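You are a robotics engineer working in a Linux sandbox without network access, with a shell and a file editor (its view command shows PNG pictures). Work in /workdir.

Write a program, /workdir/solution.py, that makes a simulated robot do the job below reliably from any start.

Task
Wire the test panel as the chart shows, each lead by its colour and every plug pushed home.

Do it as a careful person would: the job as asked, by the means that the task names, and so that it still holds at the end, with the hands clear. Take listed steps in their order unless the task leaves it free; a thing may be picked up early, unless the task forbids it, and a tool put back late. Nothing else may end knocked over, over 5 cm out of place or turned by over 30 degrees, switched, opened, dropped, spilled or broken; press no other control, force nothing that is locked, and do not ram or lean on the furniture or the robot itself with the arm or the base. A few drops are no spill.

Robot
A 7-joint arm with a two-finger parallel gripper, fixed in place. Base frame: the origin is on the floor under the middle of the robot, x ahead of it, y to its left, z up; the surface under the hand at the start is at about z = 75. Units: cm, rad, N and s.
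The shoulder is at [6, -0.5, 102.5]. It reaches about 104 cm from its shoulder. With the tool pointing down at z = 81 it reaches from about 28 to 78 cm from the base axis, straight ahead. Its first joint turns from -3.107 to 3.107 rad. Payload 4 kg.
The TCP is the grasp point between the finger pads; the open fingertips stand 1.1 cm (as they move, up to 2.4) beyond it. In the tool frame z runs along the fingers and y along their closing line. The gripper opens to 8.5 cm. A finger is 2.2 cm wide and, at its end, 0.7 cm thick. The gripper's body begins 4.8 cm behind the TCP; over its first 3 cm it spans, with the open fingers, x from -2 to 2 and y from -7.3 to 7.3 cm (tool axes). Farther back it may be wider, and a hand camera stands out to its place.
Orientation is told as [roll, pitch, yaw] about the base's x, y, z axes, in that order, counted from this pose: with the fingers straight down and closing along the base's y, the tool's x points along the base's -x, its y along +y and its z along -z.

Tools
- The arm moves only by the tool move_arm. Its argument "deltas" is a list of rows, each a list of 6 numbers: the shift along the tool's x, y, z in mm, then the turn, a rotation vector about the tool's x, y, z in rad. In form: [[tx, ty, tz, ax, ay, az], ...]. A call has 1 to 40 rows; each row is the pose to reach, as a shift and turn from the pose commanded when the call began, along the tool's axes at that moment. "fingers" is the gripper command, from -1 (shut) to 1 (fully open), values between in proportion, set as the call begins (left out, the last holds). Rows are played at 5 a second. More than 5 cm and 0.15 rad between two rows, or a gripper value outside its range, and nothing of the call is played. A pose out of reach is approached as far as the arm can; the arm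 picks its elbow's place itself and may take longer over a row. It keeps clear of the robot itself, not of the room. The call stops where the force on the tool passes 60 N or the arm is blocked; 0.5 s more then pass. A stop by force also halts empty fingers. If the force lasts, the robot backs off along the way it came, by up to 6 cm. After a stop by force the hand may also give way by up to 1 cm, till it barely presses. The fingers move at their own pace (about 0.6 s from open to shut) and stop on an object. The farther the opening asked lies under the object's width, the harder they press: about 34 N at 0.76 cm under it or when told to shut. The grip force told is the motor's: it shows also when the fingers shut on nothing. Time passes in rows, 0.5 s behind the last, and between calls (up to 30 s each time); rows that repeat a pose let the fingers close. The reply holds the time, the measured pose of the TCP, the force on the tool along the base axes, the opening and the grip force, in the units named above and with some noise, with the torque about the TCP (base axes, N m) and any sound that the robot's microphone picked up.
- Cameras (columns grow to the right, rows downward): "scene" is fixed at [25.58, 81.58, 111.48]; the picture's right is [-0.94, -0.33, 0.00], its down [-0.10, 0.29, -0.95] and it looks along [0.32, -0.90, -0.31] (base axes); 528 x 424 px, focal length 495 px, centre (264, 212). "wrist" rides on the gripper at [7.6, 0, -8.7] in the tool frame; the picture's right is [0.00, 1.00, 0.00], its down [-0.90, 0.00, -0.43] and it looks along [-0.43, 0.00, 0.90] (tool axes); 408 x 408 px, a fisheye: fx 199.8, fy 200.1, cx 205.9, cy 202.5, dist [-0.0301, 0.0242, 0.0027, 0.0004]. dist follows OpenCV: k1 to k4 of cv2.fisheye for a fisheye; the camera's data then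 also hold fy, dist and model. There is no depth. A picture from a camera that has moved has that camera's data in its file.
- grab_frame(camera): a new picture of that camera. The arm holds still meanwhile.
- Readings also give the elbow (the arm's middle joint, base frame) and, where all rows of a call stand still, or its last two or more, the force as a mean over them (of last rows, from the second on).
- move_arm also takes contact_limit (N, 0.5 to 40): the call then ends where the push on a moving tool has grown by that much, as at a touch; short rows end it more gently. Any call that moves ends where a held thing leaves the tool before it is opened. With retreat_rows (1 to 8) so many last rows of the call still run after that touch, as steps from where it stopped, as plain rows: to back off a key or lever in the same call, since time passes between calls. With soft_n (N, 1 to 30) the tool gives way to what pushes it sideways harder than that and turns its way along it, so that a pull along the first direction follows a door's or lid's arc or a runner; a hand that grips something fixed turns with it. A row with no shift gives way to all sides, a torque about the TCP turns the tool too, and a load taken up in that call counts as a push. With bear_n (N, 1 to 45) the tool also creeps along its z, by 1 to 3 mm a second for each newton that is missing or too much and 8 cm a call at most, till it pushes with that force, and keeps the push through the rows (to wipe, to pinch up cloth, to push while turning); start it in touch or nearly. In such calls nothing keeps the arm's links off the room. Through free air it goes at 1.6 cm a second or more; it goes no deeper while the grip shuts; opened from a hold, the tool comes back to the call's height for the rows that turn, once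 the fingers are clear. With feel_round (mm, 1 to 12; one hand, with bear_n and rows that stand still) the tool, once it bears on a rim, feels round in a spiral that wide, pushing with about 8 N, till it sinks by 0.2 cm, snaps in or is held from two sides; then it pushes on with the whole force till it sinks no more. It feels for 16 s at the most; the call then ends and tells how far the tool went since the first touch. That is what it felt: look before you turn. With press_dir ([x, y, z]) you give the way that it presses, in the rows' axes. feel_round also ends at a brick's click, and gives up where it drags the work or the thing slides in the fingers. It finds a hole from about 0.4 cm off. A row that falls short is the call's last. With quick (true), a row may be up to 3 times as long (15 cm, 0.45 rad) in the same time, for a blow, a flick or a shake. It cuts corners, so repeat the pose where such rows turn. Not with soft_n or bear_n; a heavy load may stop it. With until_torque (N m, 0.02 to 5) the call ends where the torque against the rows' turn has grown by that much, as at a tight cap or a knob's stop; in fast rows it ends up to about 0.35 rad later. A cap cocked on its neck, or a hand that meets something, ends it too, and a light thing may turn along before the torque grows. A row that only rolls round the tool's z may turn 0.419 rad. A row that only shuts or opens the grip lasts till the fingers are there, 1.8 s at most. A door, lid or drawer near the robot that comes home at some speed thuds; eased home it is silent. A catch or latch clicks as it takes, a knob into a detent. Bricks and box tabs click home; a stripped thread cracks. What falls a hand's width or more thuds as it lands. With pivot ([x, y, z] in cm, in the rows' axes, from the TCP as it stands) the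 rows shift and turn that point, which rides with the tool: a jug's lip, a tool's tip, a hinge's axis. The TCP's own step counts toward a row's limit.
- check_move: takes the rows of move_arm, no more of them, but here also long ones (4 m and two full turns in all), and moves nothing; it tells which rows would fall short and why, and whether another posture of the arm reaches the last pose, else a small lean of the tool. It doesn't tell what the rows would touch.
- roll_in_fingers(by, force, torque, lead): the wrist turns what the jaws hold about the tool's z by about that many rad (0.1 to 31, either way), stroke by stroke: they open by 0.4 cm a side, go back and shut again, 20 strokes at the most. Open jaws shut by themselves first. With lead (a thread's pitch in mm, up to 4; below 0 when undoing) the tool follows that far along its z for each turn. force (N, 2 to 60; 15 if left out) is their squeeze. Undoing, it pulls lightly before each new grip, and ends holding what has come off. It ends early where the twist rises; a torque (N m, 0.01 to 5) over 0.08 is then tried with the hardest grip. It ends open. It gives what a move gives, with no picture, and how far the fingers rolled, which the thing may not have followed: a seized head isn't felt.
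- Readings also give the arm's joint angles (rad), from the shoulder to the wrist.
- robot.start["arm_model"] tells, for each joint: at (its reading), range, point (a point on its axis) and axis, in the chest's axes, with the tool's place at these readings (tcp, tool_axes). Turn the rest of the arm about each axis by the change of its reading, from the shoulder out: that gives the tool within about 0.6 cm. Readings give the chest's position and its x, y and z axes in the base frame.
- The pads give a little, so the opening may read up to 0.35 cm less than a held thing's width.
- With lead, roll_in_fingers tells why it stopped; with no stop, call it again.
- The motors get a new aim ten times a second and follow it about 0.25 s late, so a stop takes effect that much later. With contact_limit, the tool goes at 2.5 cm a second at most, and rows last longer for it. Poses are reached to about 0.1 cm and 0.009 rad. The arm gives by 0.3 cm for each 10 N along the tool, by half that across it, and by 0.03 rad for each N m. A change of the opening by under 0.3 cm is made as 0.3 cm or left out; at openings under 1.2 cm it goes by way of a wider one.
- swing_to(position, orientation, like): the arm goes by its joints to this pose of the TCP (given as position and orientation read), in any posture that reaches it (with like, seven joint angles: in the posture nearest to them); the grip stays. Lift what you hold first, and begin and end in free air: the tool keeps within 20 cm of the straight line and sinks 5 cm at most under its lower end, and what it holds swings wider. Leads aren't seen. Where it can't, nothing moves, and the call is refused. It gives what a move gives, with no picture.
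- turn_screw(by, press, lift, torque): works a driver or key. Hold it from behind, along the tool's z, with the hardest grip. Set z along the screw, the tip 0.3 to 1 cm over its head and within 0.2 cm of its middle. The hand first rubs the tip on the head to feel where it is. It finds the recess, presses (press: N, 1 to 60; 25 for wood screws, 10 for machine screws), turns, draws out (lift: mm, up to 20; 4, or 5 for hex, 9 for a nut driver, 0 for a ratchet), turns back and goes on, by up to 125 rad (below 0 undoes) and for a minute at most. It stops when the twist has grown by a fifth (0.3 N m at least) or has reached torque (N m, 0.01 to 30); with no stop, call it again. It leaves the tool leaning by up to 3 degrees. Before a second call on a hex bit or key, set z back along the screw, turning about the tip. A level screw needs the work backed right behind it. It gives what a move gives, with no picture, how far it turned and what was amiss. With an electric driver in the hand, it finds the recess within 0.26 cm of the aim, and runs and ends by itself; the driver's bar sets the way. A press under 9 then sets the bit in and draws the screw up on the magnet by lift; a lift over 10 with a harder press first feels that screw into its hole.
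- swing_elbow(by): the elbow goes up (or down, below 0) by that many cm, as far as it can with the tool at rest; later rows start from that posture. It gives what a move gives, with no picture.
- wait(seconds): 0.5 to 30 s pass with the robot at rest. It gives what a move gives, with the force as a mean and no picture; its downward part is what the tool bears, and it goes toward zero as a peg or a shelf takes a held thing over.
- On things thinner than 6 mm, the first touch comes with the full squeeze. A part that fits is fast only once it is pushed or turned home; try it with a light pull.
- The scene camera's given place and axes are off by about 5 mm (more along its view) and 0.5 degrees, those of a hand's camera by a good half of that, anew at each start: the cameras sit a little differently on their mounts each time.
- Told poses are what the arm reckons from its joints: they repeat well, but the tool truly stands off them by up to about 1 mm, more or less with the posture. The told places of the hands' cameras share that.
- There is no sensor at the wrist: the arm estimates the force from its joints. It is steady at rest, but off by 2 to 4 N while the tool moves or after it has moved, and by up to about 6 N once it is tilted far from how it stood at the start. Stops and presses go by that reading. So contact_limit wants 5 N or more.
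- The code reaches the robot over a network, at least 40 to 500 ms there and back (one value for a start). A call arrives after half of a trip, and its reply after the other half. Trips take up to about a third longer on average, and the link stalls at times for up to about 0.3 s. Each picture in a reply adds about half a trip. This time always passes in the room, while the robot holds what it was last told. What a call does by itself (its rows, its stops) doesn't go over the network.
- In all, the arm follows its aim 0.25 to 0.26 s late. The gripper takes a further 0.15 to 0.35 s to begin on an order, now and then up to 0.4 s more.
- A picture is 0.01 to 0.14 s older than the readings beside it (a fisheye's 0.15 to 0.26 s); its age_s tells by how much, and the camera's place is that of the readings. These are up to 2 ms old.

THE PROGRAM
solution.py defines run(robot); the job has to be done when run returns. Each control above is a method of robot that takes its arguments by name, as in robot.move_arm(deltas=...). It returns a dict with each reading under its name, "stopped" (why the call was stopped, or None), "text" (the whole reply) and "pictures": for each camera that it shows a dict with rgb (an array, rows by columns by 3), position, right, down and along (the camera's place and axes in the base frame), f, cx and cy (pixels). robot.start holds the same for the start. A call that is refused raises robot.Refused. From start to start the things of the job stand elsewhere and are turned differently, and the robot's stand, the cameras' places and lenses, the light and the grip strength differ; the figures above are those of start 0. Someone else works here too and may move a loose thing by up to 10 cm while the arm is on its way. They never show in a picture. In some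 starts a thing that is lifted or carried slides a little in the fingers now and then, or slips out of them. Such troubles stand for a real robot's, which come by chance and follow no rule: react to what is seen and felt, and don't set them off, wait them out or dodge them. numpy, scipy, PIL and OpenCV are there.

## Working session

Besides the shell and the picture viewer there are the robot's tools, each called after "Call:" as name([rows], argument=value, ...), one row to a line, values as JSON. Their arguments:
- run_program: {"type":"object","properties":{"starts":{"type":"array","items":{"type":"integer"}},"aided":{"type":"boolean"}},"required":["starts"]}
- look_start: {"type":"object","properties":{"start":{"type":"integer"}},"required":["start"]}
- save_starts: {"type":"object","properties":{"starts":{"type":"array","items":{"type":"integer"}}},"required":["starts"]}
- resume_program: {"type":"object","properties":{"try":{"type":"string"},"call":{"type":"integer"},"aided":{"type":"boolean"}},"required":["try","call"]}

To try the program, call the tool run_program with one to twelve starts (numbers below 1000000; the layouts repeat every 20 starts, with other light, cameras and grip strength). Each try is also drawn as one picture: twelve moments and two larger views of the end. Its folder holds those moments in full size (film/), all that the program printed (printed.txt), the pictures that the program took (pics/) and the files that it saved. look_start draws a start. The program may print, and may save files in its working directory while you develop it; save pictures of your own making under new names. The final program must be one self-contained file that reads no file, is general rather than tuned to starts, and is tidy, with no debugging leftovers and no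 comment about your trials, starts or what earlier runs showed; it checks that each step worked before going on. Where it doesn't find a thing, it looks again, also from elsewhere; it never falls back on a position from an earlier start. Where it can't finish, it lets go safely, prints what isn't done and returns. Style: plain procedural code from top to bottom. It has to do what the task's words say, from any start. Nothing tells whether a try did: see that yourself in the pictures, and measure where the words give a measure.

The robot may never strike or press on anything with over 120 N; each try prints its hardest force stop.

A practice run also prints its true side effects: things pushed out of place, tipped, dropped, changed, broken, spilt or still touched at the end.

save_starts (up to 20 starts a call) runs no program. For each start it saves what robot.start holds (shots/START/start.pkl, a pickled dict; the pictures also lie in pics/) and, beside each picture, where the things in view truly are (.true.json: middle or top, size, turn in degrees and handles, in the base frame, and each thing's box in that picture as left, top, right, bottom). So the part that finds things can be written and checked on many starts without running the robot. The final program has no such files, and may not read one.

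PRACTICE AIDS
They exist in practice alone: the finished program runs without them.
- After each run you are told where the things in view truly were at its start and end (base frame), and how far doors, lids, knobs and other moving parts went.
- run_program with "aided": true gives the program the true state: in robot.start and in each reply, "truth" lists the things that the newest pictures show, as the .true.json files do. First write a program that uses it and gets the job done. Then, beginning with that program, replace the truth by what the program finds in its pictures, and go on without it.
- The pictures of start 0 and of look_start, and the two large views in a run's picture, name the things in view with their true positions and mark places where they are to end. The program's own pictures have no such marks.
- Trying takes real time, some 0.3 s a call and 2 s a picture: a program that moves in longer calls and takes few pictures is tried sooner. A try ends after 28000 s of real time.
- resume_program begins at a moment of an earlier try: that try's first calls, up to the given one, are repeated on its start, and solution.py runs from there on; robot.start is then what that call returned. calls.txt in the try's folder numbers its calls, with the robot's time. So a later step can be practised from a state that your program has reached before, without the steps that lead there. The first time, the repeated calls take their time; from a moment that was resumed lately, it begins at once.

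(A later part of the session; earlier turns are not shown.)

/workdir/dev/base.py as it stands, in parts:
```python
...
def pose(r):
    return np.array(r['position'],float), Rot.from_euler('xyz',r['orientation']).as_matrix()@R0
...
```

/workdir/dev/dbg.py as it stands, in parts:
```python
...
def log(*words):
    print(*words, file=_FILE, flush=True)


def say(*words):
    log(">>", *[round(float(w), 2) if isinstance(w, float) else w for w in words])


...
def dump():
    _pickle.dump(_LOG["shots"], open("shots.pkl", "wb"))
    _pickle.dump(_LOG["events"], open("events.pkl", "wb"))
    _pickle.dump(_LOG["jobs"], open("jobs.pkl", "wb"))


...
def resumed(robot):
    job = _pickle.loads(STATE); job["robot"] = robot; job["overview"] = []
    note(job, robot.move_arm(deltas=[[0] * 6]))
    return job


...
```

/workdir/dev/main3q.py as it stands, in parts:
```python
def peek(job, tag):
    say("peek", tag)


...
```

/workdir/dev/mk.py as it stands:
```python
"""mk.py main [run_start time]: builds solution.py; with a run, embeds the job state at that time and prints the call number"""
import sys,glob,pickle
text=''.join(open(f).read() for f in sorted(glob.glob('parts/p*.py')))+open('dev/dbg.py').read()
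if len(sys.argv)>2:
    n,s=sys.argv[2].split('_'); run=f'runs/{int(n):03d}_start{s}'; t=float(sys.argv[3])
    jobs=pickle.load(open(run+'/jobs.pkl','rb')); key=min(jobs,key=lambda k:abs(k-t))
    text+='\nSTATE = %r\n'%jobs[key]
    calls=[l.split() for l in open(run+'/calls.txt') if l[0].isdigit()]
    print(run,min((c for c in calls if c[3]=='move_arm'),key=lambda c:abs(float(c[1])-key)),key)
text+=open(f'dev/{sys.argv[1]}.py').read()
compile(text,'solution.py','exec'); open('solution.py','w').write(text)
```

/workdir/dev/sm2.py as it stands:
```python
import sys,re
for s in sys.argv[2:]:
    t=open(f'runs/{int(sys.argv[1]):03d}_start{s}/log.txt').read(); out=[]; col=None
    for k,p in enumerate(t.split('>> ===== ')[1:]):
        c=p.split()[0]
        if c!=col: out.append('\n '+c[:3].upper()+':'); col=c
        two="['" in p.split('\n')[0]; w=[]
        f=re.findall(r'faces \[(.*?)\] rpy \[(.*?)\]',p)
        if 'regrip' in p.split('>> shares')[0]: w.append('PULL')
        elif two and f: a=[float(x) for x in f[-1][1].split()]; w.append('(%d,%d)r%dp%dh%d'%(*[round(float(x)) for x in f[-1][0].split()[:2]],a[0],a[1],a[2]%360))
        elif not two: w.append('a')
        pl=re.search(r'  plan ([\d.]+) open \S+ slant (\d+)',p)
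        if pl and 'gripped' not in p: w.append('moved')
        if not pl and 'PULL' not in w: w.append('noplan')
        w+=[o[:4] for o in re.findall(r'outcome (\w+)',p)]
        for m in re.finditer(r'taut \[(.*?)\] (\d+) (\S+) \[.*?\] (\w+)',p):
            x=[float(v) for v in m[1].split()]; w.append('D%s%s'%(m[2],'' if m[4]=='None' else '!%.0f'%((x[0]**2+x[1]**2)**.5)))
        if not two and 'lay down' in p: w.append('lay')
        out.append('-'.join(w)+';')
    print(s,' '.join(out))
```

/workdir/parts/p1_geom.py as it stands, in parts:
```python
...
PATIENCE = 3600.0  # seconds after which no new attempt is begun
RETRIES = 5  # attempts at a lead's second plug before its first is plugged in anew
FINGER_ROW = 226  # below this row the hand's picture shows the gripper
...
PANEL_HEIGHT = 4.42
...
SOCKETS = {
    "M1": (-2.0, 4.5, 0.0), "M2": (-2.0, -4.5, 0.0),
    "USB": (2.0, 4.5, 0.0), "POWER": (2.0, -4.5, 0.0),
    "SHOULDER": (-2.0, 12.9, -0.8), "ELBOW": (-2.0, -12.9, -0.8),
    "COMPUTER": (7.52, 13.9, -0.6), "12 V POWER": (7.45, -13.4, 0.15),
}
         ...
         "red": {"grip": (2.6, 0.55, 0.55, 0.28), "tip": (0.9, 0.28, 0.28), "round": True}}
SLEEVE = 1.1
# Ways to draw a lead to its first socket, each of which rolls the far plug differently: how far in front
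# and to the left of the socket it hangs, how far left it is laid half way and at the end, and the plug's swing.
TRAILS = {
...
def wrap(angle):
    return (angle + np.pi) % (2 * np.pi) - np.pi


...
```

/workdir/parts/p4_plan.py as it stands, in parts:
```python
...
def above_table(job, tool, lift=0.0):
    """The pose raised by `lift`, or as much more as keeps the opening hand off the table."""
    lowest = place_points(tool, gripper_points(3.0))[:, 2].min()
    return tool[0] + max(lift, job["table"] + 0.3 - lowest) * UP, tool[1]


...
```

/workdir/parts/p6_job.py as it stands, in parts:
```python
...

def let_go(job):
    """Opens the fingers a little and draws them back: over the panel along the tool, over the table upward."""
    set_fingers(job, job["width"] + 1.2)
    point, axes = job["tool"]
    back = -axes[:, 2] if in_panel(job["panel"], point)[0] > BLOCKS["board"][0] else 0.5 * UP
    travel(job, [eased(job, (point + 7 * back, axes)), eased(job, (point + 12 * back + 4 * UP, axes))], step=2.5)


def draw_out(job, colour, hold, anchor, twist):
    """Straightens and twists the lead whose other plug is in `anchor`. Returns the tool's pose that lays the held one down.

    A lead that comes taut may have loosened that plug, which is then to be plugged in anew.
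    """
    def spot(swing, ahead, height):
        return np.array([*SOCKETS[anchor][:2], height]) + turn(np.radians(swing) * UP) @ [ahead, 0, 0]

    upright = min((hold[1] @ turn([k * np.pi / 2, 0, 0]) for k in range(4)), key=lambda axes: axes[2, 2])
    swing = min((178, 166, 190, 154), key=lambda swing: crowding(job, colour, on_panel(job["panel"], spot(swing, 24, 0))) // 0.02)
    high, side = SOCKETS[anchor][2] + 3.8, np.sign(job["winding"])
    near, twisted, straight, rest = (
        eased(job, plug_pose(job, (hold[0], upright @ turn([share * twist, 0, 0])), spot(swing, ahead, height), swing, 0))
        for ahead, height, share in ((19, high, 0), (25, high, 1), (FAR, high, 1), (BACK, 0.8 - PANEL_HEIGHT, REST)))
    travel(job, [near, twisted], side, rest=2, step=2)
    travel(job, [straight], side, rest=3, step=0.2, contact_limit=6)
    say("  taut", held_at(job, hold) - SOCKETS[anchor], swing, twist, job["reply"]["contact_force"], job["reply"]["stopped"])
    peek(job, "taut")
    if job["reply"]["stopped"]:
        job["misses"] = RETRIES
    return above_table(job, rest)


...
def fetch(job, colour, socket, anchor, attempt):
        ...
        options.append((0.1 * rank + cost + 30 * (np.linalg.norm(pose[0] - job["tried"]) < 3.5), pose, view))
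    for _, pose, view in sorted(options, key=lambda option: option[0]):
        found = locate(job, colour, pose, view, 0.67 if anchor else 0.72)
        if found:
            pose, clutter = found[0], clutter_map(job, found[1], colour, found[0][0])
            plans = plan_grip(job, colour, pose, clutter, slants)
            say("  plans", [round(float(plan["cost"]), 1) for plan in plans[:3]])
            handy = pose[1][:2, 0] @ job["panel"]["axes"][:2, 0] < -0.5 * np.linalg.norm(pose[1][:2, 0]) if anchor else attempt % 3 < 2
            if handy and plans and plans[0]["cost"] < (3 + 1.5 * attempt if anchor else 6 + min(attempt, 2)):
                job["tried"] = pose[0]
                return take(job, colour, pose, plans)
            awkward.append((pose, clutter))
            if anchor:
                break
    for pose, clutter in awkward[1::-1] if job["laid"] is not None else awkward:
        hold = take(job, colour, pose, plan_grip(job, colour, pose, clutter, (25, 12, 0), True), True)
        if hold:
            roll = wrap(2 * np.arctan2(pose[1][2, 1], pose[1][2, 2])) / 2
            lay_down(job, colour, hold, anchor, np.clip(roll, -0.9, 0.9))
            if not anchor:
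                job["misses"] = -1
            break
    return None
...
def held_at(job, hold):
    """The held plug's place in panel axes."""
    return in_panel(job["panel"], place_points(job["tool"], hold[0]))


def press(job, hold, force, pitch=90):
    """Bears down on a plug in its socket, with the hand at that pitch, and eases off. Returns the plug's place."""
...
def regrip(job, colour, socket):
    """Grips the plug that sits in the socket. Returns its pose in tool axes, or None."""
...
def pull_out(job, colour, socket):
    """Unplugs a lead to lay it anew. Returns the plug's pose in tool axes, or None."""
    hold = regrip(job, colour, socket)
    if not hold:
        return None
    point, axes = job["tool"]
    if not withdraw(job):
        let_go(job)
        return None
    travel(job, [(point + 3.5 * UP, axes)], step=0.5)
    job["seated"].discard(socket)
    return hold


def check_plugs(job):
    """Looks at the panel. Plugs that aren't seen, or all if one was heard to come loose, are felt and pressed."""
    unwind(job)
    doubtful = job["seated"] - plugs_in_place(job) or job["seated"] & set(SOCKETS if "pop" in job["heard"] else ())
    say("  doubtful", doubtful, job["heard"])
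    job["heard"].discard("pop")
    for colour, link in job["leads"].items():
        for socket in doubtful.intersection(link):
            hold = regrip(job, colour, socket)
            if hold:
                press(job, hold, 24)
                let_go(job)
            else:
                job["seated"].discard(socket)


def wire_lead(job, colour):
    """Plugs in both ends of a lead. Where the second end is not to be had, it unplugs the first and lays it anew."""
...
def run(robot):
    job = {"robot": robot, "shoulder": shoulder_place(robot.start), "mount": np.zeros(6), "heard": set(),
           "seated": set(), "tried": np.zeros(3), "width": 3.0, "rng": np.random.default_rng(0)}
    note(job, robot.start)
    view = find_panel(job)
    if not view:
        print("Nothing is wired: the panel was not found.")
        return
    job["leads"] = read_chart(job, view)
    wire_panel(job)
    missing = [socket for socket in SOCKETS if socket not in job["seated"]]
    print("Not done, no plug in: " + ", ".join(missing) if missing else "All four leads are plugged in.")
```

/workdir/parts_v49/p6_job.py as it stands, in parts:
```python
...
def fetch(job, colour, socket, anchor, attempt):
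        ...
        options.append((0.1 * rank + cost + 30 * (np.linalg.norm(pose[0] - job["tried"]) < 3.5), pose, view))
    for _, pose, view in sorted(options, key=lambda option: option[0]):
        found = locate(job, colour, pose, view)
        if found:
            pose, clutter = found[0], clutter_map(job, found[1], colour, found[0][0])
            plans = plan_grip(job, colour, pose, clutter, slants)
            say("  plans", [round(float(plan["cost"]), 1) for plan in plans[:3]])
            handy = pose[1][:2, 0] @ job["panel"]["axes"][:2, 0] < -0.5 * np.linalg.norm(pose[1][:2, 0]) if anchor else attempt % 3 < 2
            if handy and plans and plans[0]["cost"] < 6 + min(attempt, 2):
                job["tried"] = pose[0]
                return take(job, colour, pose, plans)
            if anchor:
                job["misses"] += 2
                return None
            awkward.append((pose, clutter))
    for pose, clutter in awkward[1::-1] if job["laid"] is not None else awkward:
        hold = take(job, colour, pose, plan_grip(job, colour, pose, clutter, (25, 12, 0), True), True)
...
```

```bash
cd /workdir && ls runs/057_start100 2>/dev/null; ls runs | grep -E '^05[4-8]' | tr '\n' ' '; echo; ls runs/058_start300 runs/057_start136; python3 dev/sm2.py 57 $(ls runs | grep ^057 | sed 's/.*start//')
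```

```text
054_start114 055_start115 056_start115 057_start114 057_start115 057_start135 057_start136 057_start138 057_start139 057_start141 057_start147 057_start221 057_start234 058_start300 058_start301 058_start302 058_start303 058_start304 058_start305 058_start306 058_start307 058_start308 058_start309 
runs/057_start136:
calls.txt
events.pkl
film
film.png
jobs.pkl
log.txt
pics
printed.txt
shots.pkl
solution.py

runs/058_start300:
calls.txt
film
film.png
pics
printed.txt
solution.py
114 
 WHI: a-home; (-14,9)r-1p16h172-home; 
 RED: a-home; (-14,3)r12p26h171-home; 
 BLU: a-home; (-14,9)r-7p0h174-home; 
 YEL: a-home; (-9,-6)r0p12h154-home;
115 
 WHI: a-home; (-11,9)r-51p3h179-noplan; PULL-home; (-14,2)r-5p22h187-home; 
 RED: a-caug-home; (-14,-2)r-14p14h170-home; 
 BLU: a-home; (-17,8)r0p15h173-home; 
 YEL: a-home; (-13,-3)r-10p4h150-home;
135 
 WHI: a-home; (-12,9)r-49p3h180-noplan; PULL-home; (-14,2)r-2p22h189-home; 
 RED: a-home; (-13,0)r-6p13h155-home; 
 BLU: a-home; (-17,8)r2p15h177-home; 
 YEL: a-home; (-13,-2)r84p23h169-noplan; PULL-home; (-13,-3)r84p24h171-noplan; PULL-home; (-14,-10)r120p1h191-noplan; PULL; a-home; (-14,-14)r1p16h197-home;
136 
 WHI: a-home; (-15,8)r0p20h174-home; 
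 RED: a-home; (-13,0)r-5p13h155-home; 
 BLU: a-home; (-16,13)r-5p11h161; (-16,14)r99p7h163-noplan; PULL-home; (-16,14)r89p7h159-noplan; PULL-home; (-18,3)r0p11h180-home; 
 YEL: a-home; (-13,-2)r19p20h175-home;
138 
 WHI: a-home; (-12,8)r0p12h171-home; 
 RED: a-home; (-13,0)r-2p13h154-home; 
 BLU: a-home; (-16,8)r0p1h178-home; 
 YEL: a-home; (-11,0)r-3p4h131-home;
139 
 WHI: a-home; (-14,10)r-2p18h166-home; 
 RED: a-home; (-13,1)r9p26h183-home; 
 BLU: a-home; (-17,8)r-12p12h173-home; 
 YEL: a-home; (-13,-3)r-9p4h150-caug; (-19,-11)r52p12h203-caug; (-18,-11)r62p12h206; PULL-home; (-13,-4)r62p13h178-noplan; PULL-home; (-15,-9)r92p7h206-noplan; PULL; a-home; (-14,-14)r94p12h223-noplan; PULL-home; (-14,-14)r79p13h213-noplan; PULL-home; (-11,-3)r1p38h163-home;
141 
 WHI: a-home; (-16,7)r0p20h168-home; 
 RED: a-home; (-13,0)r-2p13h154-home; 
 BLU: a-home; (-17,8)r-12p12h174-home; 
 YEL: a-home; (-13,-3)r-7p3h150-home;
147 
 WHI: a-home; (-13,9)r-1p7h170-home; 
 RED: a-home; (-15,1)r-24p19h173-home; 
 BLU: a-home; (-17,8)r-12p12h176-home; 
 YEL: a-home; (-14,-4)r0p2h156-home;
221 
 WHI: a-caug-home; (-23,5)r143p79h296-noplan; (-23,4)r112p73h278-noplan; (-14,0)r84p30h177-noplan; PULL-home; (-15,9)r70p25h153-noplan; PULL-miss; a; a-lay; a-lay; a-lay; a-caug-miss-lay; a-miss-lay; a-lay; a-noplan; a-home; (-9,5)r1p32h285-noplan; PULL; a-home; (-11,3)r-25p-37h241-noplan; 
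 RED: a-noplan; a-home; (-13,2)r86p25h176-home; 
 BLU: a-home; (-17,6)r-11p13h187-home; 
 YEL: a-caug-miss-lay; a-lay; a-home;
234 
 WHI: a-home; (-13,9)r-1p13h169-home; 
 RED: a-home; (-14,3)r-2p21h169-home; 
 BLU: a-home; (-14,11)r-2p0h164-home; 
 YEL: a-home; (-14,-3)r-1p1h154-home;
```

```bash
cd /workdir && for s in 300 301 302 303 304 305 306 307 308 309; do tail -1 runs/058_start$s/calls.txt | cut -c1-60; done; cat dev/dbg.py; cat dev/main10.py dev/m_s.py
```

```text
266 633.1 s grab_frame
483 1237.8 s grab_frame
444 1115.0 s grab_frame
420 1011.7 s move_arm
265 673.1 s grab_frame
325 750.5 s grab_frame
1424 3620.2 s grab_frame
275 630.9 s grab_frame
303 686.6 s grab_frame
258 652.1 s grab_frame


# ---- development only
import pickle as _pickle, re, traceback
_LOG = {"shots": [], "events": [], "truth": []}
_look, _note = look, note
_FILE = open("log.txt", "w")
np.set_printoptions(precision=2, suppress=True, linewidth=200)


def log(*words):
    print(*words, file=_FILE, flush=True)


def say(*words):
    log(">>", *[round(float(w), 2) if isinstance(w, float) else w for w in words])


def _keep(job, c, reply):
    c = dict(c); c["truth"] = reply.get("truth"); c["pose"] = job["tool"]; c["gains"] = job.get("gains")
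    c["width"] = job["reply"]["width"]; c["mount"] = job["mount"]; c["panel"] = job.get("panel"); c["time"] = job["reply"]["time"]
    _LOG["shots"].append(c); _LOG["truth"] = reply.get("truth") or []
    job["calls"] = job.get("calls", 0) + 1
    return c


def look(job):
    reply = job["robot"].grab_frame(camera="wrist")
    c = _keep(job, reply["pictures"]["wrist"], reply)
    log(">> [shot %d]" % (len(_LOG["shots"]) - 1))
    view = make_view(c, job["mount"]); view["n"] = len(_LOG["shots"]) - 1
    return view


def peek(job, tag):
    reply = job["robot"].grab_frame(camera="scene")
    _keep(job, reply["pictures"]["scene"], reply)
    h = np.degrees(np.arctan2(job["panel"]["axes"][1, 0], job["panel"]["axes"][0, 0]))
    say("[scene %d]" % (len(_LOG["shots"]) - 1), tag, "t%.0f" % job["reply"]["time"], *["%s y%d t%d;" % (in_panel(job["panel"], t["centre"]).round(1), (t["yaw"] - h + 90) % 180 - 90, t["tilt"])
        for t in _LOG["truth"] if t["name"] == job.get("colour", "") + " plug"])


def roll_of(pose):
    return int((np.degrees(Rotation.from_matrix(pose[1]).as_euler("xyz")[0]) + 90) % 180 - 90)


def report(job, colour, pose, tag, *more):
    L = PLUGS[colour]; c = place_points(pose, [(L["tip"][0] - L["grip"][0] - SLEEVE) / 2, 0, 0])
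    ts = [t for t in _LOG["truth"] if t["name"] == colour + " plug"]
    _LOG["events"].append((tag, colour, pose, len(_LOG["shots"]) - 1))
    text = ""
    if ts:
        t = min(ts, key=lambda t: np.linalg.norm(c - t["centre"]))
        yaw = np.degrees(np.arctan2(pose[1][1, 1], pose[1][0, 1]))
        text = "err(d,w,n) %s yaw %.1f tilt %.1f" % ((c - t["centre"]) @ pose[1], (yaw - t["yaw"] + 90) % 180 - 90, np.degrees(np.arccos(abs(pose[1][2, 0]))) - t["tilt"])
    say("  " + tag, in_panel(job["panel"], c).round(1), "rpy", np.degrees(Rotation.from_matrix(job["panel"]["axes"].T @ pose[1]).as_euler("xyz")).round(0) if abs(pose[1][2, 0]) < 0.99 else "", text, *more)


def note(job, reply):
    _note(job, reply)
    job["calls"] = job.get("calls", 0) + 1
    log("   t%.1f" % reply["time"], in_panel(job["panel"], reply["position"]) if job.get("panel") else "", np.round(reply["orientation"], 2), "F", reply["contact_force"], "w", reply["width"],
          "q", np.round(reply["joint angles"], 2), "el", reply["elbow"][2], reply.get("heard") or "", str(reply["stopped"] or "")[:170])
    return reply


def dump():
    _pickle.dump(_LOG["shots"], open("shots.pkl", "wb"))
    _pickle.dump(_LOG["events"], open("events.pkl", "wb"))
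    _pickle.dump(_LOG["jobs"], open("jobs.pkl", "wb"))


_LOG["jobs"] = {}
_note2 = note


def note(job, reply):
    _note2(job, reply)
    _LOG["jobs"][round(reply["time"], 1)] = _pickle.dumps({k: v for k, v in job.items() if k not in ("robot", "reply", "overview")})
    return reply


def resumed(robot):
    job = _pickle.loads(STATE); job["robot"] = robot; job["overview"] = []
    note(job, robot.move_arm(deltas=[[0] * 6]))
    return job


def check_hold(job, colour, hold):
    job["hold"] = hold
    view = look(job)
    report(job, colour, (place_points(job["tool"], hold[0]), job["tool"][1] @ hold[1]), "held", job["reply"]["width"])


def check_hold(job, colour, hold):
    say("held", job["reply"]["width"])


_run, _fetch, _forced = run, fetch, set()


def fetch(job, colour, socket, anchor, attempt):
    if anchor and colour not in _forced:
        _forced.add(colour)
        attempt = -2
    return _fetch(job, colour, socket, anchor, attempt)


def run(robot):
    try:
        _run(robot)
    except Exception as error:
        log(traceback.format_exc())
        print("CRASH", repr(error)[:100])
    dump()


def check_hold(job, colour, hold):
    pass


def run(robot):
    global FAR, BACK, REST
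    job = resumed(robot)
    colour = job["colour"]
    anchor = job["leads"][colour][0]
    try:
        for FAR, BACK, REST, twist in SERIES + [(None,) * 4]:
            unwind(job)
            pose, view = survey(job, colour, anchor, 0)[0]
            found = locate(job, colour, pose, view, 0.6)
            if not FAR or not found:
                break
            pose, clutter = found[0], clutter_map(job, found[1], colour, found[0][0])
            roll = wrap(2 * np.arctan2(pose[1][2, 1], pose[1][2, 2])) / 2
            if abs(roll) < 0.5:
                break
            hold = take(job, colour, pose, plan_grip(job, colour, pose, clutter, (25, 12, 0), True), True)
            if hold:
                lay_down(job, colour, hold, anchor, twist)
    except Exception:
        log(traceback.format_exc()); print("CRASH")
    dump()


SERIES = [(28.0, 25.7, 0.5, 0.9), (28.6, 25.7, 0.5, 0.9)]
```

```bash
cd /workdir && cat dev/ed.py && python3 - <<'E'
import re
p='parts/p6_job.py'; t=open(p).read()
def sub(a,b):
    global t
    assert t.count(a)==1,a
    t=t.replace(a,b)
sub('''    """Straightens and twists the lead whose other plug is in `anchor`. Returns the tool's pose that lays the held one down.

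    A lead that comes taut may have loosened that plug, which is then to be plugged in anew.
    """
''','''    """Straightens and twists the lead whose other plug is in `anchor`. Returns the tool's pose that lays the held one down."""
''')
sub('''((19, high, 0), (25, high, 1), (FAR, high, 1), (BACK, 0.8 - PANEL_HEIGHT, REST)))''','''((19, high, 0), (25, high, 1), (TAUT, high, 1), (25.7, 0.8 - PANEL_HEIGHT, 0.5)))''')
sub('''    if job["reply"]["stopped"]:
        job["misses"] = RETRIES
    return above_table(job, rest)''','''    job["tugged"].add(anchor)
    return above_table(job, rest)''')
sub('''plans[0]["cost"] < (3 + 1.5 * attempt if anchor else 6 + min(attempt, 2)):''','''plans[0]["cost"] < 6 + min(attempt, 2):''')
sub('''            awkward.append((pose, clutter))
            if anchor:
                break
''','''            if not anchor or attempt + 1 < RETRIES:
                awkward.append((pose, clutter))
            if anchor:
                break
''')
sub('''            roll = wrap(2 * np.arctan2(pose[1][2, 1], pose[1][2, 2])) / 2
''','''            bias = 0.3 * (-1) ** attempt  # a plug on its side is twisted each way in turn
            roll = bias + wrap(2 * (np.arctan2(pose[1][2, 1], pose[1][2, 2]) - bias)) / 2
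''')
sub('''def check_plugs(job):''','''def press_again(job, colour, socket):
    """Presses on a plug that may have come loose. Tells whether it got hold of it."""
    hold = regrip(job, colour, socket)
    if hold:
        press(job, hold, 24)
        say("  pressed again", socket, held_at(job, hold) - SOCKETS[socket], job["heard"])
        let_go(job)
    return bool(hold)


def check_plugs(job):''')
sub('''            hold = regrip(job, colour, socket)
            if hold:
                press(job, hold, 24)
                let_go(job)
            else:
                job["seated"].discard(socket)
''','''            if not press_again(job, colour, socket):
                job["seated"].discard(socket)
''')
sub('''            let_go(job)
            peek(job, socket + " in")
''','''            let_go(job)
            peek(job, socket + " in")
            if anchor in job["tugged"]:
                press_again(job, colour, anchor)
''')
sub('''"seated": set(), "tried"''','''"seated": set(), "tugged": set(), "tried"''')
open(p,'w').write(t)
p='parts/p1_geom.py'; t=open(p).read()
sub('RETRIES = 5 ','RETRIES = 4 ')
sub('''SLEEVE = 1.1
''','''SLEEVE = 1.1
TAUT = 28.8  # from a socket to the far plug's origin when the lead is drawn straight
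''')
open(p,'w').write(t)
E
cat > dev/m_u.py <<'E'


def check_hold(job, colour, hold):
    pass


def run(robot):
    global TAUT
    TAUT = 29.5
    job = resumed(robot)
    job["tugged"] = set()
    try:
        wire_lead(job, job["colour"])
    except Exception:
        log(traceback.format_exc()); print("CRASH")
    dump()
E
python3 dev/mk.py m_u 64_306 549.1
```

```text
import re
P={int(f[7]):f for f in __import__('glob').glob('parts/p*.py')}
def sub(n, old, new):
    path=P.get(n,n); t=open(path).read(); assert t.count(old)==1,(path,old[:50],t.count(old)); open(path,'w').write(t.replace(old,new))
def func(n, name, new):
    path=P.get(n,n); t=open(path).read(); i=t.index('def %s('%name); m=re.search(r'\n\n\n|\Z', t[i:])
    open(path,'w').write(t[:i]+new.strip('\n')+(t[i+m.start():] or '\n'))
runs/064_start306 ['255', '549.1', 's', 'move_arm'] 549.1
```

Call:
resume_program(try="064_start306", call=255, aided=true)

```text
start 306: the program ran to its end; ended at 692 s after 67 calls; force stops 0; side effects: none; picture: runs/069_start306/film.png
truly, at the start (base frame, cm): blue lead middle [15.7, -37.0, 75.4]; blue plug middle [29.3, -31.1, 75.6], turned -66.0 degrees; blue plug middle [2.2, -43.2, 75.6], turned -66.0 degrees; yellow lead middle [40.7, -45.9, 75.4]; yellow plug middle [55.5, -45.6, 75.6], turned -89.0 degrees; yellow plug middle [25.9, -46.1, 75.6], turned -89.0 degrees; white lead middle [2.7, -50.8, 75.3]; white plug middle [17.3, -52.4, 75.4], turned -96.0 degrees; white plug middle [-11.9, -49.4, 75.4], turned -96.0 degrees; red lead middle [37.4, -40.7, 75.3]; red plug middle [52.1, -41.0, 75.5], turned -91.0 degrees; red plug middle [22.8, -40.3, 75.5], turned -91.0 degrees
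truly, at the end (base frame, cm): blue lead middle [35.1, -56.5, 84.7]; blue plug middle [39.7, -59.6, 79.9], turned 0.0 degrees; blue plug middle [31.3, -59.6, 80.6], turned 180.0 degrees; yellow lead middle [40.7, -46.8, 75.4]; yellow plug middle [55.5, -45.6, 75.6], turned -89.0 degrees; yellow plug middle [26.2, -49.8, 75.6], turned -75.0 degrees; white lead middle [36.2, -65.8, 86.2]; white plug middle [40.7, -69.1, 80.2], turned -180.0 degrees; white plug middle [31.1, -63.5, 80.9], turned 179.0 degrees; red lead middle [16.1, -67.4, 87.1]; red plug middle [13.3, -69.1, 80.8], turned 90.0 degrees; red plug middle [22.3, -63.6, 80.9], turned 180.0 degrees; wiring chart middle [30.5, -84.4, 88.3], turned 178.0 degrees
```

```bash
cd /workdir && cp dev/final_v49.py solution.py; grep '^>>' runs/069_start306/log.txt | cut -c1-220 | grep -v 'shot'; tail -14 runs/069_start306/log.txt | cut -c1-200
```

```text
>> ===== blue 0 ['M1']
>>   spotted blue 0.65 [-25.26   5.66  -3.82]
>>   spotted blue 0.24 [-11.05   6.5   -3.82]
>>   faces [-24.2   5.8  -3.8] rpy [  91.    1. -172.] err(d,w,n) [-0.01 -0.06 -0.08] yaw -45.8 tilt -0.6 [(4.6, 10, 0.97), (4.8, 13, 0.97), (2.4, -88, 0.98), (5.1, -11, 0.96)]
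>>   plans []
>>   plan 2.0 open 2.52 slant 25 up 1.0 stretch 58.88
>>   confirm 0.99 0.14 [-0.16 -0.34  0.01]
>>   gripped 1.19 short [-0.01  0.05  0.01]
>>   taut [-29.05   0.94   3.86] 178 0.9 [0.4, -2.5, -0.9] stopped in row 25: the force on the tool changed by as much as was asked; the commanded pose now lies on the row's line, as far along as the tool got
>> [scene 4] taut t595 [-29.9   5.4   4. ] y88 t90; [-2.2  4.6  1.3] y-89 t7;
>>   lay down [-25.42   4.32  -0.92] 1.19
>> [scene 5] laid down t602 [-25.8   5.1  -3.7] y-88 t87; [-2.1  4.6  1.3] y-89 t2;
>> ===== blue 1 ['M1']
>>   spotted blue 0.8 [-26.8    5.25  -3.82]
>>   spotted blue 0.26 [-10.05   2.    -3.82]
>>   faces [-25.7   5.   -3.9] rpy [   0.    4. -179.] err(d,w,n) [-0.05  0.03 -0.12] yaw -0.5 tilt -0.7 [(2.8, 0, 0.98), (7.9, 45, 0.95), (5.3, 86, 0.99), (8.4, -38, 0.95)]
>>   plans [0.4, 0.7, 0.8]
>>   plan 0.4 open 2.8 slant 50 up 1.0 stretch 66.72
>>   confirm 0.99 0.07 [-0.05  0.01 -0.13]
>>   gripped 1.49 short [-0.01 -0.02  0.02]
>>   rim 0.09
>>   prod [-0.02  0.  ] [-0.02 -0.03 -0.7 ]
>>   push SHOULDER 0 -0.12 [-0.06  0.02 -0.03] {'snap'} [ 6.99  3.61 -0.7 ]
>>   outcome home
>> [scene 10] SHOULDER in t668 [-2.  13.   0.5] y-89 t1; [-2.   4.6  1.3] y-89 t1;
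>>   regrip M1 1.51 [0.02 0.   0.04]
>>   pressed again M1 [ 0.04  0.01 -0.05] {'snap'}
   t667.5 [-11.85  12.95  15.18] [ 0.   -0.69 -1.57] F [2.3, 0.8, 0.4] w 2.67 q [-0.98  0.56 -0.38  1.74  1.19  0.77  1.41] el 138.19  
>> [scene 10] SHOULDER in t668 [-2.  13.   0.5] y-89 t1; [-2.   4.6  1.3] y-89 t1;
   t671.3 [-11.34   4.45  14.21] [-0.01 -0.7  -1.57] F [0.4, 1.9, -2.8] w 2.67 q [-1.03  0.46 -0.2   1.94  1.28  0.55  1.36] el 140.21  
   t673.3 [-6.21  4.59  6.06] [-0.01 -0.7  -1.57] F [1.9, 1.6, -0.4] w 2.67 q [-1.    0.68 -0.08  1.88  1.61  0.43  1.05] el 135.29  
   t675.9 [-3.63  4.52  3.03] [ 0.01 -0.7  -1.58] F [2.4, 0.9, -0.4] w 2.67 q [-1.03  0.76 -0.06  1.82  1.74  0.4   0.94] el 132.89  
   t677.3 [-3.64  4.53  3.04] [ 0.01 -0.7  -1.58] F [2.4, 0.9, -0.4] w 2.27 q [-1.03  0.76 -0.06  1.83  1.74  0.4   0.94] el 132.89  
   t678.7 [-3.65  4.53  3.05] [ 0.01 -0.7  -1.58] F [2.4, 0.9, -0.4] w 1.89 q [-1.03  0.76 -0.06  1.83  1.74  0.4   0.94] el 132.89  
   t680.8 [-3.65  4.52  3.05] [ 0.01 -0.7  -1.58] F [2.4, 1.0, -0.5] w 1.51 q [-1.03  0.76 -0.06  1.83  1.74  0.4   0.94] el 132.89  
>>   regrip M1 1.51 [0.02 0.   0.04]
   t685.8 [-3.7   4.5   2.88] [ 0.01 -0.73 -1.58] F [-0.6, 5.1, 24.9] w 1.49 q [-1.03  0.78 -0.07  1.85  1.86  0.44  0.82] el 132.59  
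   t688.0 [-3.62  4.5   2.95] [ 0.   -0.7  -1.57] F [0.3, 1.5, 3.3] w 1.49 q [-1.02  0.77 -0.05  1.82  1.74  0.4   0.94] el 132.81  
>>   pressed again M1 [ 0.04  0.01 -0.05] {'snap'}
   t690.4 [-3.62  4.5   2.96] [ 0.   -0.7  -1.57] F [0.7, 1.6, -1.5] w 2.67 q [-1.02  0.77 -0.05  1.83  1.75  0.4   0.93] el 132.81  
   t692.4 [-11.5    4.52  15.86] [-0.   -0.7  -1.57] F [1.4, 1.5, -2.8] w 2.67 q [-1.01  0.42 -0.18  1.93  1.2   0.54  1.45] el 140.9  
```

View /workdir/runs/069_start306/film.png

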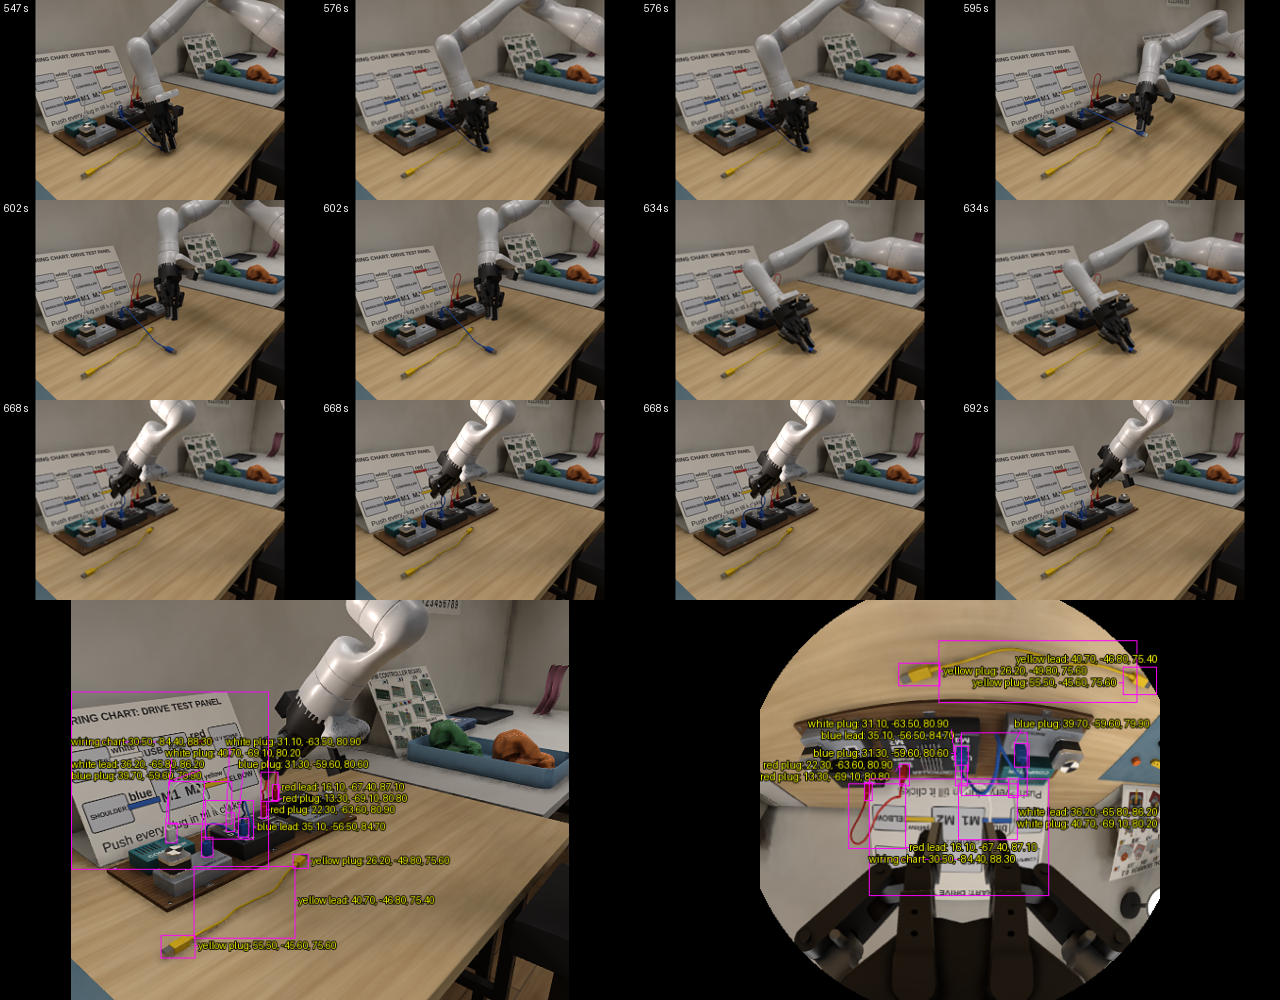

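```bash
cd /workdir && cat > dev/m_u.py <<'E'


def check_hold(job, colour, hold):
    pass


def run(robot):
    job = resumed(robot)
    job["tugged"] = set()
    try:
        wire_lead(job, job.get("colour", "yellow"))
    except Exception:
        log(traceback.format_exc()); print("CRASH")
    dump()
E
python3 dev/mk.py m_u 64_301 189.6
```

```text
runs/064_start301 ['78', '189.6', 's', 'move_arm'] 189.6
```

Call:
resume_program(try="064_start301", call=78, aided=true)

```text
start 301: the program ran to its end; ended at 544 s after 152 calls; force stops 0; side effects: none; picture: runs/070_start301/film.png
truly, at the start (base frame, cm): blue lead middle [43.1, 6.0, 75.4]; blue plug middle [48.4, 19.8, 75.6], turned -21.0 degrees; blue plug middle [37.5, -7.8, 75.6], turned -25.0 degrees; yellow lead middle [52.9, 35.2, 75.4]; yellow plug middle [47.7, 49.2, 75.6], turned 20.0 degrees; yellow plug middle [57.9, 21.3, 75.6], turned 20.0 degrees; white lead middle [61.8, 8.7, 75.3]; white plug middle [62.6, 23.3, 75.4], turned -3.0 degrees; white plug middle [61.2, -5.9, 75.4], turned -3.0 degrees; red lead middle [51.8, 26.6, 75.3]; red plug middle [53.4, 41.2, 75.5], turned -6.0 degrees; red plug middle [50.1, 12.0, 75.5], turned -9.0 degrees
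truly, at the end (base frame, cm): blue lead middle [43.1, 6.0, 75.4]; blue plug middle [48.4, 19.8, 75.6], turned -21.0 degrees; blue plug middle [37.5, -7.8, 75.6], turned -25.0 degrees; yellow lead middle [53.4, 35.3, 75.4]; yellow plug middle [47.8, 49.1, 75.6], turned 20.0 degrees; yellow plug middle [58.3, 21.3, 75.6], turned 13.0 degrees; white lead middle [73.8, 25.4, 83.0]; white plug middle [79.1, 30.7, 80.2], turned 91.0 degrees; white plug middle [73.6, 21.3, 80.8], turned -90.0 degrees; red lead middle [52.1, 26.1, 75.3]; red plug middle [53.5, 40.7, 75.5], turned -5.0 degrees; red plug middle [50.1, 11.5, 75.5], turned -7.0 degrees; wiring chart middle [94.3, 17.7, 88.3], turned -89.0 degrees
```

```bash
cd /workdir; grep '^>>' runs/070_start301/log.txt | cut -c1-200 | grep -v 'shot' | grep -v spotted; python3 dev/mk.py m_u 58_306 0
```

```text
>> ===== white 0 ['USB']
>>   faces [-19.5  10.2  -3.4] rpy [ 91.  14. 159.] err(d,w,n) [-0.1  -0.04 -0.02] yaw 5.2 tilt -1.5 [(4.5, 28, 0.69), (4.2, 86, 0.69), (1.9, -89, 0.74), (7.9, -55, 0.73)]
>>   plans []
>>   plan 0.43 open 2.44 slant 25 up 0.97 stretch 58.42
>>   confirm 0.98 0.38 [ 0.48  1.56 -0.  ]
>>   gripped 0.91 short [-0.02  0.03  0.01]
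>>   taut [-27.95   6.92   3.77] 166 0.9 [3.2, -0.1, -0.4] None
>> [scene 4] taut t235 [-24.6  11.1   3.8] y76 t90; [1.7 4.6 1.4] y88 t10;
>>   lay down [-20.89   9.36  -0.92] 0.87
>> [scene 5] laid down t244 [-20.4  10.2  -3.5] y-31 t81; [1.8 4.6 1.4] y89 t5;
>> ===== white 1 ['USB']
>>   faces [-20.4  10.1  -3.5] rpy [ 91.  11. 162.] err(d,w,n) [-0.09 -0.01 -0.02] yaw 9.4 tilt -2.4 [(3.9, 29, 0.73), (3.5, 86, 0.74), (1.7, -89, 0.8), (6.7, -65, 0.76)]
>>   plans []
>>   plan 0.81 open 2.44 slant 25 up 0.98 stretch 58.98
>>   confirm 0.98 0.36 [ 0.43  1.12 -0.  ]
>>   gripped 0.91 short [0.02 0.08 0.01]
>>   taut [-27.47   7.23   3.04] 166 -0.9 [2.3, 0.0, -1.6] None
>> [scene 10] taut t290 [-24.2  11.5   3.2] y88 t83; [1.7 4.7 1.4] y89 t9;
>>   lay down [-20.52  10.99  -0.98] 0.87
>> [scene 11] laid down t298 [-20.4  10.1  -3.4] y-89 t81; [1.8 4.7 1.4] y89 t6;
>> ===== white 2 ['USB']
>>   faces [-20.5  10.   -3.3] rpy [112.  12. 162.] err(d,w,n) [ 0.    0.03 -0.08] yaw 7.2 tilt -2.6 [(5.0, -5, 0.75), (5.6, 35, 0.76), (2.4, -67, 0.81), (2.6, -66, 0.97)]
>>   plans []
>>   plan 2.49 open 3.4 slant 25 up 0.91 stretch 62.25
>>   confirm 0.99 0.16 [0.19 0.84 0.04]
>>   gripped 0.91 short [ 0.05  0.04 -0.04]
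>>   taut [-27.5    7.24   2.92] 166 -0.9 [2.2, -0.9, -1.1] None
>> [scene 16] taut t348 [-24.1  11.5   3.1] y82 t85; [1.7 4.7 1.4] y89 t8;
>>   lay down [-20.35  10.93  -0.98] 0.87
>> [scene 17] laid down t357 [-20.4  10.2  -3.4] y-89 t81; [1.8 4.7 1.5] y89 t6;
>> ===== white 3 ['USB']
>>   faces [-20.4  10.1  -3.4] rpy [114.  12. 163.] err(d,w,n) [-0.04 -0.04 -0.1 ] yaw 8.3 tilt -3.3 [(4.4, -5, 0.75), (4.9, 39, 0.77), (2.2, -66, 0.82), (2.3, -65, 0.97)]
>>   plans []
>> ===== white 4 ['USB']
>>   regrip USB 1.6 [-0.04 -0.    0.04]
>>   pulled [0.58 0.02 1.96] {'pop', 'snap'} 1.6
>>   trail (30, 7.5, 5.2, 1.2, 172)
>> [scene 21] hang t400 [-28.5  13.3   4.5] y-85 t3; [-26.1  11.8  22.5] y81 t58;
>>   rim -0.1
>>   prod [-0.02  0.  ] [-0.05  0.01 -0.49]
>>   push USB 0 -0.00 [-0.08 -0.02 -0.1 ] {'snap'} [7.71 2.77 1.8 ]
>>   outcome home
>> [scene 22] USB in t435 [-18.   11.1  -3.5] y75 t82; [1.9 4.6 1.4] y89 t3;
>> ===== white 5 ['USB']
>>   faces [-18.1  11.   -3.5] rpy [-12.  10. 164.] err(d,w,n) [0.07 0.04 0.07] yaw 0.5 tilt -1.8 [(2.5, -11, 0.95), (4.1, 28, 0.84), (4.1, 86, 0.97), (3.9, -39, 0.9)]
>>   plans [0.4, 0.7, 0.8]
>>   plan 0.43 open 2.9 slant 50 up 0.97 stretch 69.45
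>>   confirm 0.99 0.13 [-0.28 -0.02  0.5 ]
>>   gripped 1.6 short [-0.02 -0.03  0.08]
>>   rim 0.09
>>   prod [-0.02  0.  ] [ 0.04 -0.03 -0.36]
>>   push COMPUTER 0 -0.08 [-0.01 -0.03  0.01] {'snap'} [8.61 2.77 2.8 ]
>>   outcome home
>> [scene 27] COMPUTER in t516 [ 7.6 14.   0.7] y-89 t0; [1.9 4.5 1.4] y89 t2;
>>   regrip USB 1.6 [-0.04  0.01  0.07]
>>   pressed again USB [-0.03  0.02  0.01] {'snap'}
runs/058_start306 ['2', '10.3', 's', 'move_arm'] 0.0
```

Call:
resume_program(try="058_start306", call=901, aided=true)

```text
start 306: the program ran to its end; ended at 2387 s after 77 calls; force stops 1, the hardest at 60 N; side effects: none; picture: runs/071_start306/film.png
truly, at the start (base frame, cm): blue lead middle [15.7, -37.0, 75.4]; blue plug middle [29.3, -31.1, 75.6], turned -66.0 degrees; blue plug middle [2.2, -43.2, 75.6], turned -66.0 degrees; yellow lead middle [40.7, -45.9, 75.4]; yellow plug middle [55.5, -45.6, 75.6], turned -89.0 degrees; yellow plug middle [25.9, -46.1, 75.6], turned -89.0 degrees; white lead middle [2.7, -50.8, 75.3]; white plug middle [17.3, -52.4, 75.4], turned -96.0 degrees; white plug middle [-11.9, -49.4, 75.4], turned -96.0 degrees; red lead middle [37.4, -40.7, 75.3]; red plug middle [52.1, -41.0, 75.5], turned -91.0 degrees; red plug middle [22.8, -40.3, 75.5], turned -91.0 degrees
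truly, at the end (base frame, cm): blue lead middle [35.8, -62.4, 84.8]; blue plug middle [39.7, -59.6, 79.9], turned 180.0 degrees; blue plug middle [31.3, -59.6, 80.6], turned 180.0 degrees; yellow lead middle [19.3, -57.3, 87.0]; yellow plug middle [22.3, -59.6, 80.6], turned 180.0 degrees; yellow plug middle [13.9, -59.6, 79.8], turned 180.0 degrees; white lead middle [34.0, -69.0, 84.5]; white plug middle [40.7, -69.1, 80.2], turned 180.0 degrees; white plug middle [31.3, -63.6, 80.8], turned 179.0 degrees; red lead middle [19.8, -69.3, 85.1]; red plug middle [13.3, -69.1, 80.8], turned 91.0 degrees; red plug middle [22.3, -63.6, 80.8], turned 180.0 degrees; wiring chart middle [30.5, -84.4, 88.3], turned 178.0 degrees
```

```bash
cd /workdir; cp dev/final_v49.py solution.py; grep '^>>' runs/071_start306/log.txt | cut -c1-200 | grep -v 'shot' | grep -v spotted
```

```text
>> ===== yellow 0 ['ELBOW']
>>   faces [-13.   -2.1  -3.6] rpy [86. -0. 78.] err(d,w,n) [-0.25  0.18 -0.14] yaw -4.5 tilt -0.3 [(3.0, 9, 0.91), (3.1, 10, 0.85), (2.2, 86, 0.96), (6.1, -62, 0.85)]
>>   plans []
>>   plan 0.4 open 2.52 slant 25 up 1.0 stretch 43.71
>>   confirm 0.99 0.1 [-0.05  0.25  0.12]
>>   gripped 1.19 short [ 0.02  0.02 -0.  ]
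>>   taut [-28.69   0.97   3.86] 178 0.9 [1.9, -2.9, -0.8] None
>> [scene 3] taut t2258 [-29.7 -12.    3. ] y87 t90; [ -2.2 -12.8   0.5] y-89 t6;
>>   lay down [-25.45 -12.93  -0.92] 1.19
>> [scene 4] laid down t2266 [-24.  -12.1  -3.8] y73 t90; [ -2.1 -12.8   0.5] y-89 t2;
>> ===== yellow 1 ['ELBOW']
>>   faces [-23.9 -12.2  -3.9] rpy [ -0.   1. 163.] err(d,w,n) [-0.04  0.   -0.09] yaw -0.4 tilt -0.9 [(2.2, 0, 0.98), (5.6, 54, 0.92), (4.1, 84, 0.97), (6.7, -36, 0.87)]
>>   plans [0.4, 0.7, 0.8]
>>   plan 0.4 open 2.8 slant 50 up 1.0 stretch 61.8
>>   confirm 0.98 0.17 [-0.1   0.05 -0.32]
>>   gripped 1.51 short [0.02 0.03 0.05]
>>   rim 0.03
>>   prod [-0.02  0.  ] [-0.06  0.    0.06]
>>   prod [0.14 0.  ] [0.04 0.03 0.02]
>>   prod [-0.22  0.  ] [-0.33  0.07  0.04]
>>   prod [ 0.18 -0.08] [ 0.02 -0.04  0.03]
>>   prod [0.22 0.08] [ 0.42  0.02 -0.55]
>>   push M2 0 0.46 [0.34 0.03 0.49] set() [4.19 2.81 0.3 ]
>>   rock M2 0 -0.08 [ 0.28  0.   -0.05] {'snap'} [ 7.19  3.01 -0.7 ]
>>   outcome home
>> [scene 9] M2 in t2362 [-2.  -4.4  1.2] y-89 t0; [ -2.  -12.8   0.5] y-89 t1;
>>   regrip ELBOW 1.51 [ 0.03  0.02 -0.01]
>>   pressed again ELBOW [ 0.03  0.03 -0.08] {'snap'}
```

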